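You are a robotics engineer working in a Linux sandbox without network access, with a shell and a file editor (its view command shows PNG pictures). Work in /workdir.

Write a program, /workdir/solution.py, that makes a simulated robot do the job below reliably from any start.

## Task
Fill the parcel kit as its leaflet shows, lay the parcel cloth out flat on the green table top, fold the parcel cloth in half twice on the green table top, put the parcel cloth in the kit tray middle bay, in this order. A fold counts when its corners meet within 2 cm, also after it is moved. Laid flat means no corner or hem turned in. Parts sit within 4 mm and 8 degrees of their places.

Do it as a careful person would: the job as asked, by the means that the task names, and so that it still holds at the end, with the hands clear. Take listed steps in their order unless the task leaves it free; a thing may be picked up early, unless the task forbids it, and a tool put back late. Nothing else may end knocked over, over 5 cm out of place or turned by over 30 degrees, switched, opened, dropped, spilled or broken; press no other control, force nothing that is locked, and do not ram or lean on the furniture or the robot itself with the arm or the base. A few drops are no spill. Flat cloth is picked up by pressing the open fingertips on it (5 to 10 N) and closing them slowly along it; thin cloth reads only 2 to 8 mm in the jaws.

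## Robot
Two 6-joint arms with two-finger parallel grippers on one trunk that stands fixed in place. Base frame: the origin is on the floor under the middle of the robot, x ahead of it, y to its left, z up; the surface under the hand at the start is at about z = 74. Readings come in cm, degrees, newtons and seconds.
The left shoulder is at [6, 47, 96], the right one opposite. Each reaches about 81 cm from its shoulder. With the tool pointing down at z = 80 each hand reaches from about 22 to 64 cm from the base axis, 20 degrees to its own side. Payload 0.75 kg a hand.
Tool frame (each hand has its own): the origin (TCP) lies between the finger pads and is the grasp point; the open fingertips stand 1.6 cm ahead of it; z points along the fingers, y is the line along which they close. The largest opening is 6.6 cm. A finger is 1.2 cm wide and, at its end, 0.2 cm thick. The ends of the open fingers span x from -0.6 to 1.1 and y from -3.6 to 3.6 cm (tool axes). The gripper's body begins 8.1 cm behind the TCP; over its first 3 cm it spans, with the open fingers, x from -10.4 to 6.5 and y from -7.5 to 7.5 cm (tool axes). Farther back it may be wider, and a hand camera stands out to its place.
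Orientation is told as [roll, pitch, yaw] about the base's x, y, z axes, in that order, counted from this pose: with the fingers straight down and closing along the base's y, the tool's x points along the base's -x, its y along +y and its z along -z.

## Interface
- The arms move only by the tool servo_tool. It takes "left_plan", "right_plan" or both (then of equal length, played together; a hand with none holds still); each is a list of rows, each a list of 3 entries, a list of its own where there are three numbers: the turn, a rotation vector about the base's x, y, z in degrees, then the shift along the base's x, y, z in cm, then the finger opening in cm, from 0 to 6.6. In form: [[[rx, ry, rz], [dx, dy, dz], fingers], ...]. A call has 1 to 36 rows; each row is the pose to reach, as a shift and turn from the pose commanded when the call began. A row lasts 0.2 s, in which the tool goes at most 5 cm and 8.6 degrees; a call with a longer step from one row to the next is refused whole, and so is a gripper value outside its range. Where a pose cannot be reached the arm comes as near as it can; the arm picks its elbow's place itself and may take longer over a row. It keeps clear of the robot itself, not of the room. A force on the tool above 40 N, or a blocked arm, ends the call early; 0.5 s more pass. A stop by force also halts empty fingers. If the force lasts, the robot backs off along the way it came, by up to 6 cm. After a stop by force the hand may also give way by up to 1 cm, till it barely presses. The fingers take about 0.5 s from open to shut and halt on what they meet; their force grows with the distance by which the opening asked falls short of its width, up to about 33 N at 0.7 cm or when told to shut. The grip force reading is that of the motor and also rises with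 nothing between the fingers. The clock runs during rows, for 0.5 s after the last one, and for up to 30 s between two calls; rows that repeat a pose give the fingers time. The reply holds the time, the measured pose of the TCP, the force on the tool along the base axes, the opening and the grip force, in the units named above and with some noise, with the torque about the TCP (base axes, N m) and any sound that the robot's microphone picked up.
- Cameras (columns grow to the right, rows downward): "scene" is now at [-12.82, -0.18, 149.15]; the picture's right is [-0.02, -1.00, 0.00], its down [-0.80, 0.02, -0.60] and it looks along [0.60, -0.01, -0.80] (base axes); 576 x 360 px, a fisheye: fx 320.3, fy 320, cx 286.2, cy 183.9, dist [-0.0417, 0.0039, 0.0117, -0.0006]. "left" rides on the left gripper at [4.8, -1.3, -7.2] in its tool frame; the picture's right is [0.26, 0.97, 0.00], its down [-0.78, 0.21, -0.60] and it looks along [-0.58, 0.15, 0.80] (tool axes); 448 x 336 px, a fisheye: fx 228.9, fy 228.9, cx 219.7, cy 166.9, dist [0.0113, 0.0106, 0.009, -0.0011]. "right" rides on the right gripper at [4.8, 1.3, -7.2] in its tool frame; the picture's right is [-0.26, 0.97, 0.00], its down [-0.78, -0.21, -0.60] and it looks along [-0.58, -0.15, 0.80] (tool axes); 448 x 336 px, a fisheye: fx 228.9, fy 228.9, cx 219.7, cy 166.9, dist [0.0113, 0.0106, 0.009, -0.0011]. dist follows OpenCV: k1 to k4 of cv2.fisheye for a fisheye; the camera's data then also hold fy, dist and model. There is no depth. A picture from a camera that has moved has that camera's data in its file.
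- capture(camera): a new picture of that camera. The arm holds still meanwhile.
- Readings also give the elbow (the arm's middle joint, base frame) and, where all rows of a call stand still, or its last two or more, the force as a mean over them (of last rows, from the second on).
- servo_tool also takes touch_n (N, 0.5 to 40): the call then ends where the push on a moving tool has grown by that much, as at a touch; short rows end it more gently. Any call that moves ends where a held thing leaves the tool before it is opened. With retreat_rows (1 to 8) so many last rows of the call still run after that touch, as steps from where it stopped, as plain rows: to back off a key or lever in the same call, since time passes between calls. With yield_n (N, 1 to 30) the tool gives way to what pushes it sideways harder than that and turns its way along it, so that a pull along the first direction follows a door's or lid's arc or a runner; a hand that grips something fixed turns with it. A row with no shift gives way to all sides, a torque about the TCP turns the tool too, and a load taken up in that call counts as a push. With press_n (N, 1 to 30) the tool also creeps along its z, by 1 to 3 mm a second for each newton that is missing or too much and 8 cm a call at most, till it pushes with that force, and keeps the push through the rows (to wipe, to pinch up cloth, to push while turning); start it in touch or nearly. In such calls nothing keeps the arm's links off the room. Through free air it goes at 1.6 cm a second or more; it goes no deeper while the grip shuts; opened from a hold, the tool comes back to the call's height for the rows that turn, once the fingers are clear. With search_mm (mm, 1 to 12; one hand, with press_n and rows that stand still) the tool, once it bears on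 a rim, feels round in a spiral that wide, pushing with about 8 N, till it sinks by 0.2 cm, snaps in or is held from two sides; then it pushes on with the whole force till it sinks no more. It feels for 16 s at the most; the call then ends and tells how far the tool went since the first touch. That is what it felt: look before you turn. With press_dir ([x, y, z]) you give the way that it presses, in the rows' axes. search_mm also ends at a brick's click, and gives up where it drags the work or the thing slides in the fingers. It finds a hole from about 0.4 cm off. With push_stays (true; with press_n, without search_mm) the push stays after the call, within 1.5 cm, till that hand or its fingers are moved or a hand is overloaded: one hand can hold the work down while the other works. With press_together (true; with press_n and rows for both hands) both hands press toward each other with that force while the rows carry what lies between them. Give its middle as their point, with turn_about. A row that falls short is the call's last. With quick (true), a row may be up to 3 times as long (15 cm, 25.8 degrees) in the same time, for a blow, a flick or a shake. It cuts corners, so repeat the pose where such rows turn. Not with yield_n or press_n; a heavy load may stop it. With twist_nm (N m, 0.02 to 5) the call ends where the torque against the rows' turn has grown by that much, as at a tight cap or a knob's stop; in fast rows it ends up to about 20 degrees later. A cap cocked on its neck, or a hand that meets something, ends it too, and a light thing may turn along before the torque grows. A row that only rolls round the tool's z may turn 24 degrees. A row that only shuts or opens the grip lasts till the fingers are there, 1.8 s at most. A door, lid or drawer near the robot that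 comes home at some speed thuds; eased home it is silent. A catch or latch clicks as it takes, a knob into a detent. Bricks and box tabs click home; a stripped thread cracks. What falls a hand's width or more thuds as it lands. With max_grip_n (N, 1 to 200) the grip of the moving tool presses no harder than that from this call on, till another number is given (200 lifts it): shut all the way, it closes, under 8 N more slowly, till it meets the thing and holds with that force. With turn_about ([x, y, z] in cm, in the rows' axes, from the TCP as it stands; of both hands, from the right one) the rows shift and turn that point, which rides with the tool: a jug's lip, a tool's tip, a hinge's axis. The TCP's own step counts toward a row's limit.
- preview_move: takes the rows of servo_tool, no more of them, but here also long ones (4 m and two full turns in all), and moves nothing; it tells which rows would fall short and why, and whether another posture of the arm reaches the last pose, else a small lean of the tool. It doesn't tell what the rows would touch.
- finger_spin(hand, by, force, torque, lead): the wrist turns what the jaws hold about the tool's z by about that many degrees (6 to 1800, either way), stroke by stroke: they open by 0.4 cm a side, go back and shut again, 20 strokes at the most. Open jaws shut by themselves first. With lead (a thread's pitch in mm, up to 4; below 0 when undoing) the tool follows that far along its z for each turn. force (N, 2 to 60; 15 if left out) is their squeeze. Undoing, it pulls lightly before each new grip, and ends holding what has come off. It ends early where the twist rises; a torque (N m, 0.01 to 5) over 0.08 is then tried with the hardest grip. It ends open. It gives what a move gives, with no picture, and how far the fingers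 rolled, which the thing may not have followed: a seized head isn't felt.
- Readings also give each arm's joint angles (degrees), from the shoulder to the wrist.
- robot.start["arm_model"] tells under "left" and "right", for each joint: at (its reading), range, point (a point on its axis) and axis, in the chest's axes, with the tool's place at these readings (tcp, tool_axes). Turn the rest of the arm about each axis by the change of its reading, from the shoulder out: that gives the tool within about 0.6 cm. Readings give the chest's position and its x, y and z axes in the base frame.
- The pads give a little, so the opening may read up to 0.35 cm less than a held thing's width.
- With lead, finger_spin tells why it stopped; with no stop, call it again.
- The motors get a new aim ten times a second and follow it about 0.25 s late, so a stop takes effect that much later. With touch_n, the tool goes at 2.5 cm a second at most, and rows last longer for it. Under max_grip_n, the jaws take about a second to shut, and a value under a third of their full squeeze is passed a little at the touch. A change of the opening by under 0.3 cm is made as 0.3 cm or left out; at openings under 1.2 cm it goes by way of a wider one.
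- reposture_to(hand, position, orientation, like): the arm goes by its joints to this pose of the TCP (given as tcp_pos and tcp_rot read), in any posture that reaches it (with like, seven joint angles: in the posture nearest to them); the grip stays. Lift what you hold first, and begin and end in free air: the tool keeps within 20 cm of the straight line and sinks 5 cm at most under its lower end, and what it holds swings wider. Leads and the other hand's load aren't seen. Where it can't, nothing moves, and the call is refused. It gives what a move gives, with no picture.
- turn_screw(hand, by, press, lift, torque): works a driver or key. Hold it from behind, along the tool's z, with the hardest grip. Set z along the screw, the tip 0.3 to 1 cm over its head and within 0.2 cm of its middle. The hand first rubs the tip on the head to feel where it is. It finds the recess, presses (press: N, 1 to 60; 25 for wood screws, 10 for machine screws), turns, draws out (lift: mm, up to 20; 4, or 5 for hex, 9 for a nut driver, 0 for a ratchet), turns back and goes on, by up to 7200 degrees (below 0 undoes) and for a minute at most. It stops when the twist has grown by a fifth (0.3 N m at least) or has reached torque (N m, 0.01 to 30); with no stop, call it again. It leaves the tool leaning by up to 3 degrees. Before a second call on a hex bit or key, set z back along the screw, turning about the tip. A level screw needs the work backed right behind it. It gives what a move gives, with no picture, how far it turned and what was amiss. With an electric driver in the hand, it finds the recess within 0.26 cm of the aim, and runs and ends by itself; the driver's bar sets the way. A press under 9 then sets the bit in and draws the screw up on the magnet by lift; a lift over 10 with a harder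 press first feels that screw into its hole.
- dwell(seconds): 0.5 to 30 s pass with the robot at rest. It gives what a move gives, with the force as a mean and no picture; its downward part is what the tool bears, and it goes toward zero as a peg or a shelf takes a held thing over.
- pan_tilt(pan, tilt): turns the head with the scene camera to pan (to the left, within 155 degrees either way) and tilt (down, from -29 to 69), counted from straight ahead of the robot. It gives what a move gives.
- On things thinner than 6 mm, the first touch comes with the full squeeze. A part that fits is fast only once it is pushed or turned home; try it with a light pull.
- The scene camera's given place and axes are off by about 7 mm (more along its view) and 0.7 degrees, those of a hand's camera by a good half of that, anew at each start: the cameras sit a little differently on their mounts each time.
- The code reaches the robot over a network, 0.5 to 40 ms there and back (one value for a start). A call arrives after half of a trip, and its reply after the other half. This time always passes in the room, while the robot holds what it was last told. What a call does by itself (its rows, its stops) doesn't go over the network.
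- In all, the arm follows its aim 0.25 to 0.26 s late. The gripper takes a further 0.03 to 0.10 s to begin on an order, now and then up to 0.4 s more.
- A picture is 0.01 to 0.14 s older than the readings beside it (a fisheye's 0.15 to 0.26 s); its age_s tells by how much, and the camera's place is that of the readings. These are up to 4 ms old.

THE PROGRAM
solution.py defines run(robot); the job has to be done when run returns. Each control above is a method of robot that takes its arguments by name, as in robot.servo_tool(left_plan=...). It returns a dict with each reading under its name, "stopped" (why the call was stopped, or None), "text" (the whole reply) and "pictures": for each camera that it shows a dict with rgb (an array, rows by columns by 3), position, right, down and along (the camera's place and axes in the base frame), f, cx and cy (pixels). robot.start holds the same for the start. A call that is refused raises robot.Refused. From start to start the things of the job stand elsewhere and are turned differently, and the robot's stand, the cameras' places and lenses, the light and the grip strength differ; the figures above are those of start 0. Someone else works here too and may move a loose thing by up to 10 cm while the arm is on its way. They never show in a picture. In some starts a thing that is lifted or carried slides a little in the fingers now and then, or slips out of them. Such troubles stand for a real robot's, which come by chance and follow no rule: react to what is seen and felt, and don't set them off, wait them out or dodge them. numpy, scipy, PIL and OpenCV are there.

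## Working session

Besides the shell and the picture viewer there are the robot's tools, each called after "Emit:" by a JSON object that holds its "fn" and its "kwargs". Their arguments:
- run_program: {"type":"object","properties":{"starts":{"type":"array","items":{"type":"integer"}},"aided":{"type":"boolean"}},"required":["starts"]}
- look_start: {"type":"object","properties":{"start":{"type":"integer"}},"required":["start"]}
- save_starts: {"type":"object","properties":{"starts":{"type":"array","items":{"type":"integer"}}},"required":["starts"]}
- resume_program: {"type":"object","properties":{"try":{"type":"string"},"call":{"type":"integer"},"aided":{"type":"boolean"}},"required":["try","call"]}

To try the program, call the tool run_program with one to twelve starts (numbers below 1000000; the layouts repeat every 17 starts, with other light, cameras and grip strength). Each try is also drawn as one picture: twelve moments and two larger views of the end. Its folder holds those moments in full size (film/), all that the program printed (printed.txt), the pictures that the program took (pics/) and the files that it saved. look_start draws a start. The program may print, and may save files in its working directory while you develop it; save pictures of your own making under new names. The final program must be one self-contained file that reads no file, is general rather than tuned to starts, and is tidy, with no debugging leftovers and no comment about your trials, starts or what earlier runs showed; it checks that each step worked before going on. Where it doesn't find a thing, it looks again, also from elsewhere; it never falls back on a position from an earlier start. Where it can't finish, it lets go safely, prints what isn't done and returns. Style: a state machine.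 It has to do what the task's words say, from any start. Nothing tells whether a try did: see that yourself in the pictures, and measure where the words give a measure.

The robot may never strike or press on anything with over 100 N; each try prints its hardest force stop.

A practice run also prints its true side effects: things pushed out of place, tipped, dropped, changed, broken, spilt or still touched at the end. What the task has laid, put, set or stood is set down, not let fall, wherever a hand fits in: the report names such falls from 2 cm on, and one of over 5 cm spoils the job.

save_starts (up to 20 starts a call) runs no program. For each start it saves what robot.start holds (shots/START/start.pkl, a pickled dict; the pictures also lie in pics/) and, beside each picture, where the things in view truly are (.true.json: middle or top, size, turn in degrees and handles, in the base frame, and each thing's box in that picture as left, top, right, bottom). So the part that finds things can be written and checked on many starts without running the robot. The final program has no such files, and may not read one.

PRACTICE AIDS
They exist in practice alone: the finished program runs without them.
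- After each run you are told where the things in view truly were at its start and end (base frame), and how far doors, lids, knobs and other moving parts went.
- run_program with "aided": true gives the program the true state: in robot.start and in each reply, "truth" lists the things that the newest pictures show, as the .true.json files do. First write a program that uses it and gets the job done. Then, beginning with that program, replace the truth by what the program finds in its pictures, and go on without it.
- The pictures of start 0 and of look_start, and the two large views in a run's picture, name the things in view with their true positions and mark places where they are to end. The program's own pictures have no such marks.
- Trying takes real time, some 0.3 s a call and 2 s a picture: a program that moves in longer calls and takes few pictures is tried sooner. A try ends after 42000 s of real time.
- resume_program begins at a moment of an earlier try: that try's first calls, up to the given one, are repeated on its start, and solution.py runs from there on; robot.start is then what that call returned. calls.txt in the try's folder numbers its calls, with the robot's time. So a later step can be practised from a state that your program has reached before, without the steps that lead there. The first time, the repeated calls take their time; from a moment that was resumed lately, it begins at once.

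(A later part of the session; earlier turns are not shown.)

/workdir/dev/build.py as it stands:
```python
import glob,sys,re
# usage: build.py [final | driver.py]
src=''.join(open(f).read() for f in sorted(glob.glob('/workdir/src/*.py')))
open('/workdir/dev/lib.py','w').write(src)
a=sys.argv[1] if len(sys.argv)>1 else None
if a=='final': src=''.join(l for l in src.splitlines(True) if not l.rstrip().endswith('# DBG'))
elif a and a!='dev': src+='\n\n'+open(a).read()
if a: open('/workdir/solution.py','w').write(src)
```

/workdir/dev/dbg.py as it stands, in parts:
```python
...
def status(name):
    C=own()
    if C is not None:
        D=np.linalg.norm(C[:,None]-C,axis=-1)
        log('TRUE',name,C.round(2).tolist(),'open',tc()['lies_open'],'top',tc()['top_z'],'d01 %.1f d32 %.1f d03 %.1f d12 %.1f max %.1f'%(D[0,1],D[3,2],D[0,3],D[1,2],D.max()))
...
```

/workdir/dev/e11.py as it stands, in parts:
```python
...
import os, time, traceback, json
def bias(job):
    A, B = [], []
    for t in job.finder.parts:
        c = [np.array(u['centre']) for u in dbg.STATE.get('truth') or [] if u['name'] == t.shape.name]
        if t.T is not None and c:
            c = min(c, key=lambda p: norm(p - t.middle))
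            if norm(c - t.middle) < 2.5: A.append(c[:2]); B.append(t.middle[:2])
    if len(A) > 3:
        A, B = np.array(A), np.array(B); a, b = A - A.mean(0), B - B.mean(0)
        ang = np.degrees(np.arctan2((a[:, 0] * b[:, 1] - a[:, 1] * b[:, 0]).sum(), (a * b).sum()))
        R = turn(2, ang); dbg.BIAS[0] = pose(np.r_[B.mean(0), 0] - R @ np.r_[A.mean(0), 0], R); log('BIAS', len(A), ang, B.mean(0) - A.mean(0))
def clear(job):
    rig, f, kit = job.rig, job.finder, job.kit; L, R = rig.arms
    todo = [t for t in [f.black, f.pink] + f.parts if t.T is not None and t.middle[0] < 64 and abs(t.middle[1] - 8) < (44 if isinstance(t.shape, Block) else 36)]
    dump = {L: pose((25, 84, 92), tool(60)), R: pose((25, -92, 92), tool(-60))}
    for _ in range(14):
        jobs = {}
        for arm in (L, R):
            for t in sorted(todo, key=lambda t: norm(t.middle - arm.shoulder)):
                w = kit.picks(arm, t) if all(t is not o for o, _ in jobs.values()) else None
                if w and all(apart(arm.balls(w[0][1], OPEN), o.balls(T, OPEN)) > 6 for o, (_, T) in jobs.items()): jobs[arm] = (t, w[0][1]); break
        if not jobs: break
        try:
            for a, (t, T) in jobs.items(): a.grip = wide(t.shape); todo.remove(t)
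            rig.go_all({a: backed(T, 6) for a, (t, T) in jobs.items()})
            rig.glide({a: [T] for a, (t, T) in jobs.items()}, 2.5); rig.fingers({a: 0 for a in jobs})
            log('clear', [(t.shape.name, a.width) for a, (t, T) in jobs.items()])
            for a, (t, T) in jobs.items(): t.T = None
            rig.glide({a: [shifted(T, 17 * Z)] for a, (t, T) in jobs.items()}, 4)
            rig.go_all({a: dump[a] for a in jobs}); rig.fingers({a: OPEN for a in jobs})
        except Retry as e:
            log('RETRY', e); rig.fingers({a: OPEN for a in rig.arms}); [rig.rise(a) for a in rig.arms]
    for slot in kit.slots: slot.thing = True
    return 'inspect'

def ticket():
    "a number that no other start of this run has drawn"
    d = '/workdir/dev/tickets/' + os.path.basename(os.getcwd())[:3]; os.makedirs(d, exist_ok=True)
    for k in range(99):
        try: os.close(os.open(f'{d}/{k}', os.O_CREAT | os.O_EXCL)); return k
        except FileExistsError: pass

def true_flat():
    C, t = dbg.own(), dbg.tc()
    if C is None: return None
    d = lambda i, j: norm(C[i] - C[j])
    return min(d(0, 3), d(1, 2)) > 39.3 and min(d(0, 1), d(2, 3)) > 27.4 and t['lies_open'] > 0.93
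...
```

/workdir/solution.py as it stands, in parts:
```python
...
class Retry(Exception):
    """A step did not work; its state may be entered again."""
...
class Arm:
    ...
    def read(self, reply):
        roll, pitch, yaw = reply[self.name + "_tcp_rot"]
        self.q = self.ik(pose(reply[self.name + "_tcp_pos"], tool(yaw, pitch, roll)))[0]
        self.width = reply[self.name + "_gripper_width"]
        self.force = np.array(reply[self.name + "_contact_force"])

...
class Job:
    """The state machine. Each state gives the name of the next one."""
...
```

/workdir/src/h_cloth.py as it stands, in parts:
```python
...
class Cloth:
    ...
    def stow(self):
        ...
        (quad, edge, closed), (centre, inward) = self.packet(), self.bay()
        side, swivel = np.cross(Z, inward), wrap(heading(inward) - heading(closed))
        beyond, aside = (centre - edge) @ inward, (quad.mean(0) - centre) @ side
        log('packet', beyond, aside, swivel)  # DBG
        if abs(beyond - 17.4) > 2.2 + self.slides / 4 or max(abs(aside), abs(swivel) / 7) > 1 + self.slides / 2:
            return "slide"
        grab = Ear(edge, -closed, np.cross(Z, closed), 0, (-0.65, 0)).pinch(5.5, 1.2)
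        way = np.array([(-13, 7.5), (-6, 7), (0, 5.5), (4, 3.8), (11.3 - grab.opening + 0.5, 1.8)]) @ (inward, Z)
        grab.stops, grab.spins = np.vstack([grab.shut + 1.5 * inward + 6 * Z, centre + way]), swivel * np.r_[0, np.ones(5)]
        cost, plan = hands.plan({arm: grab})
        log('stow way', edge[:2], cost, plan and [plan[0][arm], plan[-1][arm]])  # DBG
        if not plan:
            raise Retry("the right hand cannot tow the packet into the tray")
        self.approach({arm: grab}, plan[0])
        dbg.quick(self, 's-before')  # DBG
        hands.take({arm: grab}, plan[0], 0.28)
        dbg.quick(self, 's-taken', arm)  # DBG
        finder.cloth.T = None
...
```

```bash
cd /workdir && cat src/g_cloth.py
```

```text
# ---------------------------------------------------------------- handling cloth

LEANS = np.array([np.zeros(3)] + [angle * axis for angle in (12, 24, 36, 48) for axis in ring(12)])
LEANED = np.array([rot(lean) for lean in LEANS])


def trailing(end, away, length, drag, slack=0.0):
    """Stops that lay hanging cloth down so that it trails from just short of end in the direction away.

    It hangs taut all the way, so its tail is dragged a little; any slack is piled up halfway along.
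    """
    laid, dragged, piled = np.array([[-0.12, 0.04, 0.16, 0.33, 0.55, 0.78, 0.92], [0, 0.25, 0.6, 0.7, 0.8, 0.9, 0.97],
                                     [1, 1, 1, 1, 0, 0, 0]])[..., None]
    length -= slack
    return (end + (length * (1 - laid.clip(0)) ** 1.7 + drag * (1 - dragged)) * away
            + (length * (1 - laid) + slack * piled + 0.7) * Z)


def grazing(tips, length, run):
    """Stops that sweep hanging cloth ahead over the table, from so far before the place for its tips, and then lay it down."""
    ahead = np.r_[-run, 2.5 - run, np.array([0.11, 0.47, 0.77, 0.93, 1]) * (length + 0.5)]
    heights = np.r_[length + 5.2, length + 2.8, np.array([0.84, 0.6, 0.3, 0.1, 0]) * length + 0.7]
    return tips + ahead[:, None] * X + heights[:, None] * Z


def upright_yaw(T):
    return heading(swing(T[:3, 2], -Z) @ T[:3, 1]) - 90


def contact(T):
    """The point of the shut fingertips that bears on the table at this pose, in the tool's axes."""
    return PAD - 0.85 * np.clip(T[..., 2, :1] / 0.2, -1, 1) * X


class Grab:
    """A pinch: the open fingertips stand about a point, and the hand moves on by its draw while they shut.

    They close along a heading, give or take the slack; the heel raises the finger on the heading's side.
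    The cloth is then taken through the stops, with the hand's spins about the vertical; a stop is a
    place for the fingertips in the air, or another grab on the table.
    """

    def __init__(self, point, closing, opening, draw=np.zeros(3), slack=0, heel=0.0):
        self.point, self.closing, self.opening, self.draw, self.slack = point, closing, opening, draw, slack
        self.heel = rot(heel * turn(2, closing - 90)[:, 0])
        self.stops, self.spins = (), ()

    @property
    def shut(self):
        return self.point + self.draw

    def attitudes(self, yaw):
        """The orientations of the tool that serve at this yaw, and their costs."""
        pitches = np.arange(-48, 49, 4)
        return self.heel @ tool(yaw, pitches), (pitches / 28) ** 2

    def widen(self, by):
        """Opens it wider, on the side to which the hand draws; tells how far that moves the shut fingers."""
        by = min(by, OPEN - self.opening)
        shift = by / 2 * unit(self.draw)
        self.point, self.draw, self.opening = self.point + shift, self.draw + shift, self.opening + by
        return 2 * shift

    @classmethod
    def skid(cls, points, closings, opening, slack=0):
        """A grab that is not shut, but slides on the table through these points."""
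        grab, *stops = (cls(point, closing, opening, slack=slack) for point, closing in zip(points, closings))
        grab.stops, grab.spins = stops, np.array(closings[1:]) - closings[0]
        return grab


class Touch(Grab):
    """Fingertips that only bear on a point, so that the hand may lean any way."""

    def attitudes(self, yaw):
        return LEANED @ tool(yaw), (norm(LEANS) / 30) ** 2


class Ear:
    """A corner whose edges run along and across, with a line that leads into the cloth from so far inside them."""

    def __init__(self, tip, along, across, angle, margins):
        self.tip, self.along, self.across = tip, along, across
        self.start = tip + np.dot(margins, (along, across))
        self.way = turn(2, angle)[:2, 0] @ (along, across)

    def at(self, depth):
        return self.start + depth * self.way

    def pinch(self, opening, heel=0.0):
        """Gathers the ear towards the inner finger, which stands still."""
        return Grab(self.at(opening / 2), heading(self.way), opening, opening / 2 * self.way, heel=heel)


class Hands:
    """Pinches cloth with one hand or both, carries it and lays it down."""

    def __init__(self, rig, cloth):
        self.rig, self.cloth = rig, cloth

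    @property
    def holding(self):
        return [arm for arm in self.rig.arms if arm.grip == 0 and not arm.load and arm.width > 0.07]

    # ------------------------------------------------------------ planning

    def stances(self, arm, stop, yaw):
        """Poses and costs at a stop, for a hand that comes with about this yaw."""
        if isinstance(stop, Grab):
            _, poses, costs = zip(*self.footings(arm, stop, yaw + wrap(stop.closing + 90 - yaw, 180)))
            return np.concatenate(poses), np.concatenate(costs)
        R = LEANED @ tool(yaw)
        poses = pose(stop - R @ PAD, R)
        return poses, (norm(LEANS) / 30) ** 2 + self.rig.effort(arm, poses, poses, 1.5, [self.cloth])

    def footings(self, arm, grab, yaw):
        """For each yaw about this one: that yaw, and poses and costs for the shut fingers."""
        for off in range(-grab.slack, grab.slack + 1, 15):
            R, costs = grab.attitudes(yaw + off)
            poses = pose(grab.point, R) @ pose(-contact(R))
            poses[:, 2, 3] += grab.point[2] - lowest_tip(poses, grab.opening)
            efforts = self.rig.effort(arm, poses, shifted(poses, 5 * Z), grab.opening, [self.cloth])
            if grab.draw.any():
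                poses = shifted(poses, grab.draw)
                efforts = np.maximum(efforts, self.rig.effort(arm, poses, poses, 1.5, [self.cloth]))
            yield yaw + off, poses, costs + (off / 25) ** 2 + efforts

    def pinches(self, arm, grab):
        return [entry for flip in (-90, 90) for entry in self.footings(arm, grab, grab.closing + flip)
                if np.isfinite(entry[2]).any()]

    def ease(self, arm, grab):
        return min((costs.min() for _, _, costs in self.pinches(arm, grab)), default=np.inf)

    def courses(self, arm, grab):
        """For each yaw at which the hand can pinch: the poses and costs at the pinch and at each stop."""
        for yaw, poses, costs in self.pinches(arm, grab):
            course = [(poses, costs)]
            for stop, spin in zip(grab.stops, grab.spins):
                course.append(self.stances(arm, stop, yaw + spin))
                if not np.isfinite(course[-1][1]).any():
                    break
            else:
                yield course

    def together(self, choices, before):
        """The cheapest cost and poses, one of each hand's choices, that keep the hands apart."""
        ranked = []
        for arm, (poses, costs) in choices.items():
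            if before:
                jumps = np.abs(arm.ik(poses)[0] - arm.ik(before[arm])[0]).max(1)
                costs = np.where(jumps < 150, costs + norm(poses[:, :3, 2] - before[arm][:3, 2]), np.inf)
            best = np.argsort(costs)[:min(28, np.isfinite(costs).sum())]
            centres, radii = arm.balls(poses[best], 2.5)
            ranked.append([(costs[k], poses[k], (own, radii)) for k, own in zip(best, centres)])
        for entries in sorted(itertools.product(*ranked), key=lambda entries: sum(e[0] for e in entries)):
            if len(entries) == 1 or apart(entries[0][2], entries[1][2]) > 2.0:
                return sum(e[0] for e in entries), {arm: e[1] for arm, e in zip(choices, entries)}
        return np.inf, None

    def plan(self, grabs):
        """The cost, and the hands' poses at the pinch and at each stop."""
        def least(courses):
            return sum(costs.min() * (0.2 if k else 1) for course in courses for k, (_, costs) in enumerate(course))

        best = (np.inf, None)
        options = itertools.product(*(list(self.courses(arm, grab)) for arm, grab in grabs.items()))
        for courses in sorted(options, key=least)[:25]:
            total, plan = 0, []
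            for choices in zip(*courses):
                if max(total, least(courses)) < best[0]:
                    cost, poses = self.together(dict(zip(grabs, choices)), plan and plan[-1])
                    total += cost * (0.2 if plan else 1)
                    plan.append(poses)
            if len(plan) == len(courses[0]) and total < best[0]:
                best = (total, plan)
        return best

    def onward(self, stops):
        """The poses that take the hands on through these stops; None if there are none."""
        plan = [{arm: arm.tcp for arm in stops}]
        for own in zip(*stops.values()):
            choices = {arm: self.stances(arm, stop, upright_yaw(arm.tcp)) for arm, stop in zip(stops, own)}
            plan.append(self.together(choices, plan[-1])[1])
            if not plan[-1]:
                return None
        return plan[1:]

    # ------------------------------------------------------------ moving

    def staging(self, arm, T, away):
        """A pose in free air, farther from the other hand, from which the tool glides to T."""
        poses = np.array([shifted(T, 1.5 * away + back * unit(arm.shoulder - pos(T)) + up * Z)
                          for back, up in ((5, 3), (5, 8), (2.5, 8), (0, 8))] + [T])
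        ways = np.array([shifted(T, share * (pos(poses) - pos(T))) for share in (1, 0.7, 0.4)])
        gaps = self.rig.clearance(arm, ways.reshape(-1, 4, 4), alone=True).reshape(3, -1) + [[0], [0.5], [1]]
        return poses[np.where(arm.ik(poses)[1] > 0, np.minimum(gaps.min(0), 2.0), -np.inf).argmax()]

    def hover(self, poses, openings):
        """Brings the hands over these poses, and parks a hand that has none."""
        for arm, opening in openings.items():
            arm.grip = opening
        above = {arm: shifted(T, 5 * Z) for arm, T in poses.items()}
        goals = {arm: arm.park for arm in self.rig.arms if norm(pos(arm.tcp) - pos(arm.park)) > 3} | above
        crowded = len(above) == 2 and apart(*(arm.balls(T, OPEN) for arm, T in above.items())) < 7
        if crowded:
            middle = np.mean([pos(T) for T in above.values()], 0)
            goals = {arm: self.staging(arm, T, unit(pos(T) - middle)) for arm, T in above.items()}
        self.rig.go_all(goals)
        if crowded:
            self.rig.glide({arm: [T] for arm, T in above.items()})

    def press(self, poses, force):
        """Presses the fingertips down at these poses; gives the poses at which they bear."""
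        def push(poses):
            self.rig.must({arm: np.array([arm.pressing(arm.ik(T)[0], share * force) for share in (0, 0.4, 0.8, 1)])
                           for arm, T in poses.items()}, free=False, cloth="pressed")

        self.rig.glide({arm: [shifted(T, 0.3 * Z)] for arm, T in poses.items()}, 0.6, free=False, cloth="held")
        push(poses)
        gaps = {arm: arm.tcp[2, 3] - T[2, 3] for arm, T in poses.items()}
        others = {arm: shifted(poses[arm], (gap - 0.1 * (gap > 0)) * Z) for arm, gap in gaps.items() if abs(gap - 0.05) > 0.25}
        if others:
            push(others)
        log('pressed', [(pos(a.tcp) - pos(T), a.force, a.tcp[2, 1] * 57, a.tcp[2, 0] * 57) for a, T in poses.items()])  # DBG
        return poses | others

    def stroke(self, poses, moves, openings, force):
        """Presses the fingertips down and draws them along, while they slowly go to these openings."""
        poses = self.press(poses, force)
        rows = int(max(abs(openings[arm] - arm.width) for arm in poses) / 0.35) + 1
        shares = np.linspace(0, 1, rows + 1)[1:, None]
        paths = {arm: np.array([arm.pressing(q, force) for q in arm.ik(shifted(T, shares * moves[arm]))[0]])
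                 for arm, T in poses.items()}
        self.rig.must(paths, free=False, openings=openings, cloth="pressed", max_grip_n=200)
        log('stroked', [(pos(a.tcp) - pos(T) - moves[a], a.force, a.width) for a, T in poses.items()])  # DBG

    def drag(self, plan, force):
        """Presses the fingertips on the cloth at the plan's first poses, and slides it along through the others."""
        self.press(plan[0], force)
        for before, poses in zip(plan, plan[1:]):
            self.rig.glide({arm: [shifted(T, (arm.tcp - before[arm])[2, 3] * Z)] for arm, T in poses.items()},
                           1.8, force, free=False, cloth="pressed")
            log('dragged', [(pos(a.tcp) - pos(T), a.force, np.degrees(np.arccos(-T[2, 2]))) for a, T in poses.items()])  # DBG
        self.lift(plan[0], 7)

    def lift(self, arms, height):
        """Raises the fingertips to this height, whether or not the pleats stay in them."""
        self.rig.glide({arm: [shifted(arm.tcp, (TABLE + height - lowest_tip(arm.tcp)) * Z)] for arm in arms},
                       0.9, free=False, cloth="held")

    def take(self, grabs, poses, least, most=None):
        """Pinches until the hands hold cloth at least so thick, and none holds more than its most."""
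        for attempt in range(4):
            starts = {arm: shifted(T, -grabs[arm].draw) for arm, T in poses.items()}
            self.rig.glide({arm: [shifted(T, Z)] for arm, T in starts.items()})
            self.stroke(starts, {arm: grabs[arm].draw for arm in poses}, dict.fromkeys(poses, 0), 9 + attempt)
            self.lift(poses, 2.0)
            log('lifted', attempt, [(a.name, grabs[a].opening, a.width) for a in poses]); dbg.shots(self, 'pinched')  # DBG
            poses = {arm: T for arm, T in poses.items() if arm.width < 0.07
                     or attempt < 2 and not least <= arm.width <= (most or {}).get(arm, OPEN)}
            if not poses:
                return
            if any(grabs[arm].draw.any() for arm in poses):
                self.undo(grabs, poses)
            poses = {arm: shifted(T, grabs[arm].widen(0.4)) for arm, T in poses.items()}
            self.rig.fingers({arm: grabs[arm].opening for arm in poses})
        raise Retry("a pinch caught no cloth")

    def carry(self, plan, step=2.0, free=False):
        if not plan:
            raise Retry("the hands cannot carry the cloth that way")
        self.rig.glide({arm: [poses[arm] for poses in plan] for arm in plan[0]}, step, free=free, cloth="held")
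        if len(self.holding) < len(plan[0]):
            raise Retry("the cloth has left the fingers")

    def stretch(self, poses):
        """Draws the hands apart along y until the cloth holds them back; tells how far apart they are then."""
        (left, right), lags = self.rig.arms, []
        for _ in range(22):
            poses = {left: shifted(poses[left], 0.8 * Y), right: shifted(poses[right], -0.8 * Y)}
            self.carry([poses], 1.0)
            span = norm(apply(left.tcp, PAD) - apply(right.tcp, PAD))
            lags.append((poses[left] - poses[right] - left.tcp + right.tcp)[1, 3])
            if lags[-1] > min(lags) + 0.8 or span > 41:
                break
        log('stretch', span, lags)  # DBG
        return span

    def undo(self, grabs, poses):
        """Opens the fingers while they press, which smooths the cloth between them."""
        self.stroke(poses, {arm: -grabs[arm].draw for arm in poses}, {arm: grabs[arm].opening for arm in poses}, 6)
        self.lift(poses, 1.8)

    def lay(self, grabs, plan):
        """Carries the cloth along the plan, undoes the pinches at its end, and draws the hands back."""
        self.carry(plan and plan[:-1] + [{arm: shifted(T, up * Z) for arm, T in plan[-1].items()} for up in (2.4, 0.9)], 1.7)
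        dbg.shots(self, 'landing')  # DBG
        self.undo(grabs, plan[-1])
        self.rig.glide({arm: [shifted(arm.tcp, 7 * Z)] for arm in grabs})

    def loosen(self, arms, opening, move, way_out):
        """Opens the fingers a little while the hands make a small move, and draws them out of the cloth."""
        self.rig.glide({arm: [shifted(arm.tcp, move)] for arm in arms}, norm(move) / 4, free=False, cloth="held",
                       openings=dict.fromkeys(arms, opening))
        self.rig.glide({arm: [shifted(arm.tcp, way_out), shifted(arm.tcp, way_out + 6 * Z)] for arm in arms},
                       1.5, free=False, cloth="held")

    def wipe(self, grabs, poses):
        """Smooths ears outward: of each hand, the inner finger pins the cloth while the other sweeps over it."""
        self.rig.glide({arm: [shifted(T, 3.5 * Z)] for arm, T in poses.items()}, 1.5, openings=dict.fromkeys(poses, 0.9))
        self.stroke(poses, {arm: -0.86 * grabs[arm].draw for arm in poses}, dict.fromkeys(poses, OPEN), 5)
        self.lift(poses, 8)

    def release(self, arms):
        self.rig.fingers({arm: 4.0 for arm in arms}, step=1.5)
        self.rig.glide({arm: [shifted(arm.tcp, 2 * Z), shifted(arm.tcp, 9 * Z)] for arm in arms}, 1.8)
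```

View /workdir/pics/a.png

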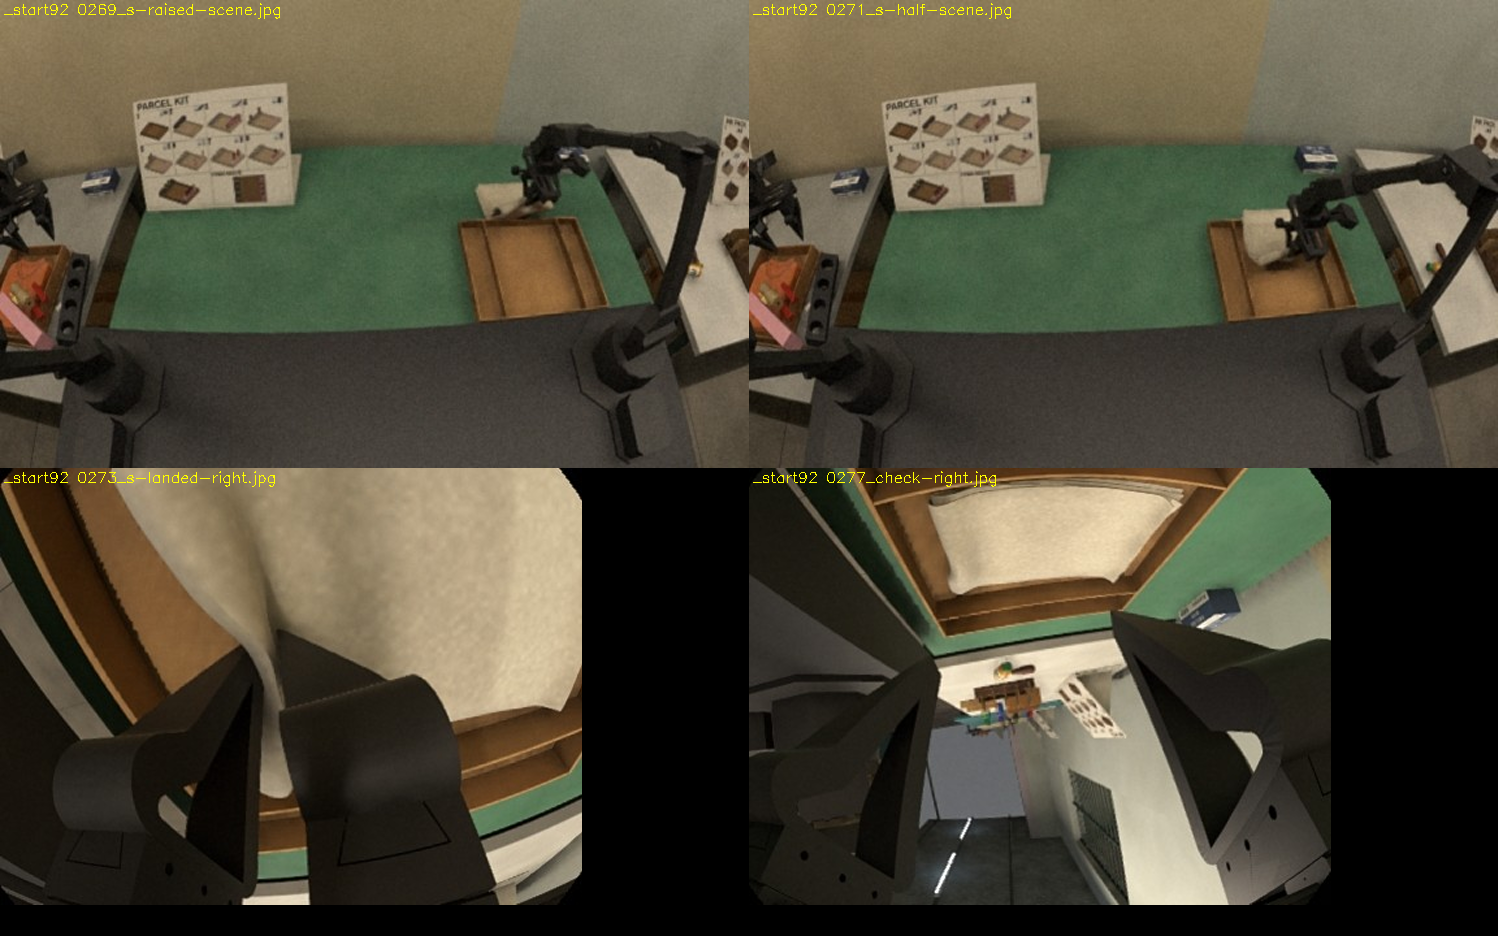

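```bash
cd /workdir
python3 - <<'E'
import re
p='src/h_cloth.py'; s=open(p).read()
old="""        grab.stops, grab.spins = np.vstack([grab.shut + 1.5 * inward + 6 * Z, centre + way]), swivel * np.r_[0, np.ones(5)]
"""
new="""        if 'tow' in dbg.V: way = np.array(dbg.V['tow']) @ (inward, Z)  # DBG
"""+old
assert old in s
open(p,'w').write(s.replace(old,new))
e=open('dev/e11.py').read()
bias=e[e.index('def bias'):e.index('def clear')]; ticket=e[e.index('def ticket'):e.index('def true_flat')]
open('dev/e13.py','w').write('''# ---- dev: full aided run with variants
import os, time, traceback, json
'''+bias+ticket+'''TOWS = [[(-13, 7.5), (-6, 7), (0, 5.5), (4, 3.8), (6.3, 1.8)], [(-13, 7), (-8, 5.5), (-3, 2.6), (2, 1.6), (6.3, 1.6)],
        [(-13, 9), (-7, 10.5), (-1, 9.5), (4, 5), (6.3, 1.8)]]
def variant(k):
    return {'first': k % 2, 'tow': TOWS[k // 2 % 3]}
def survey(job):
    n = job.survey(); bias(job); return n
CAP = 108
def run(robot):
    job, T0 = Job(robot), time.time()
    V = variant(ticket()); dbg.V.update({'quick': 1, 'keep': 1, 'go on': 1, 'trace': 1, 'veto': 3} | V); log('XP VARIANT', V)
    def wrap_state(name, f):
        def g(job):
            late = (time.time() - T0) / 60 - CAP
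            if late > 0 and name not in ('finish', 'check', 'stow') or name == 'spread' and late > -22 or name in ('pull', 'untuck') and late > -12:
                log('TIME UP'); dbg.status('end'); return 'done'
            try:
                n = f(job); log('did', name, 'min', (time.time() - T0) / 60)
                return n
            except Retry:
                if name == 'check': log('XP failed', traceback.format_exc()[-200:]); return 'finish'
                raise
            except Exception as e:
                log('EXCEPTION', traceback.format_exc()); raise Retry('EXCEPTION ' + repr(e)[:80])
        return g
    Job.STATES = {k: wrap_state(k, f) for k, f in (Job.STATES | {'survey': survey}).items()}
    Job.PATIENCE = {'kit': 14, 'cloth': 46}; job.run(); log('REAL MIN', (time.time() - T0) / 60, 'cpu', time.process_time())
''')
E
python3 dev/build.py dev && cd dev && timeout 500 python3 t59.py "0" heap untuck fold 2>&1 | tail -8; cd .. && python3 dev/build.py dev/e13.py && python3 -c "import ast;ast.parse(open('solution.py').read())" && head -20 solution.py; ls runs | tail -3
```

```text
Traceback (most recent call last):
  File "/workdir/dev/t59.py", line 4, in <module>
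    for s in eval(sys.argv[1]):
             ~~~~^^^^^^^^^^^^^
TypeError: 'int' object is not iterable
"""Fills the parcel kit, then lays out, folds and stows the parcel cloth.

The job is a state machine (see Job.STATES). Lengths are cm, angles degrees,
poses 4 x 4 matrices in the base frame.
"""
import copy
import itertools
import re
import sys; sys.path.insert(0, '/workdir/dev'); import dbg; from dbg import log, snap, keep  # DBG

import cv2
import numpy as np
from scipy.optimize import least_squares
from scipy.special import expit

TABLE = 74.0
X, Y, Z = np.eye(3)
DOWN = np.diag([-1.0, 1.0, -1.0])
OPEN = 6.6
TIP = 1.6
022_start98
023_start92
024_start92
Plan P (fold 1 along y) is kinematically bad (wipe needs both tips down; near corner at the stand). Now plan Q: fold 1 far->near side by side (tail slid to x~29), fold 2 along y: Q2 two hands (left near/right far, tail slid to y~6) or Q1 left hand alone mid-hem. Wipes decoupled from the landing (any hand).
## 28 Dec 23:30: SIZES fixed, fakes pass for plan Q
## 23:50 kit fixes (bottle label score, closer look when no plan). Run 016 = dev/e7.py starts 51..62 (variants by k=s-51)
## run 016 (starts 51-62): spreading mostly failed (never judged flat), black block 'does not go in' + 'no free spot' in 54, 61
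## 29 Dec 01:45: 016 fold: hem between hands rolled back, leading finger in a loop dragged cloth. Building own offline cloth sim (dev/jit.py, dev/sim.py) to screen strategies.
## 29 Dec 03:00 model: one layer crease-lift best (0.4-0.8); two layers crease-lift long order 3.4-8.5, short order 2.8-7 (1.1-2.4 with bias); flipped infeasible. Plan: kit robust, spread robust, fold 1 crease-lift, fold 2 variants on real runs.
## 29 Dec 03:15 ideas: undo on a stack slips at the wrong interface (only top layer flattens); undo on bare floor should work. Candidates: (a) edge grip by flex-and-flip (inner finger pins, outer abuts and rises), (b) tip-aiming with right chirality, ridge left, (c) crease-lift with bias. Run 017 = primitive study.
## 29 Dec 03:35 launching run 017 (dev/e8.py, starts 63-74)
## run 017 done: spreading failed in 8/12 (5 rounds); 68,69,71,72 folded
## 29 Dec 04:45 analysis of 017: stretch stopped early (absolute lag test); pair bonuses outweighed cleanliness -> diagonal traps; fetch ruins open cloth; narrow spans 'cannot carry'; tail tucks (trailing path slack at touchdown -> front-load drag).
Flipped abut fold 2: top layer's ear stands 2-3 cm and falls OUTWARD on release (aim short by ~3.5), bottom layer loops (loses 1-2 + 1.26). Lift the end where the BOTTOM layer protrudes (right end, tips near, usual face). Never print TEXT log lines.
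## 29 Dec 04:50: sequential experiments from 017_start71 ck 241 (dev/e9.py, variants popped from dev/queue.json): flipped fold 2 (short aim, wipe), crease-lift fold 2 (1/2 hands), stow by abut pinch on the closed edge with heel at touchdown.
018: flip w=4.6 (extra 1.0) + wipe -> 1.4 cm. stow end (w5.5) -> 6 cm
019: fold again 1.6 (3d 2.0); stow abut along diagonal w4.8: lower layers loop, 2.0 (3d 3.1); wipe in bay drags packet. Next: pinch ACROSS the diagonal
020: fold 1.6 (3d 1.7) w/ wipe 5.0; stow ACROSS diagonal (d3.8, w6.4): 3 layers stay within 1.3, bottom layer slipped out of the jaws while hanging.
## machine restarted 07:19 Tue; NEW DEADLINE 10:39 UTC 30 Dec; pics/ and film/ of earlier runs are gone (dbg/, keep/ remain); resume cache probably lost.
```

```bash
cd /workdir && python3 dev/build.py dev && cd dev && timeout 500 python3 t59.py "[0]" heap untuck fold 2>&1 | tail -4; cd .. && python3 dev/build.py dev/e13.py && echo built
```

```text
   inspect>untuck  untuck>inspect 3cpu 27s ((l 0.97))the cloth is not flat yet: a corner is turned in
   inspect>untuck  untuck>inspect 1cpu 27s ((l 1.11))
  inspect>fold 2cpu 11s fold>inspect 1cpu 28s (([29.5 13.5] 0.63)) fold over>inspect 3cpu 59s ((7.10 3.28 (28 4))) ((13.22 (8) [1.77]) (1.90 (4) [2.39]))
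    stow>slide 0 slide>inspect 2cpu 26s (([36.05  0.35] 3.33 1.58)) (16 20 24 24 20 12 8) stow>check 1cpu 29s ((16.38 -0.05 -0.04)) ((0.48 (4 0))) check>RETRY 
built
```

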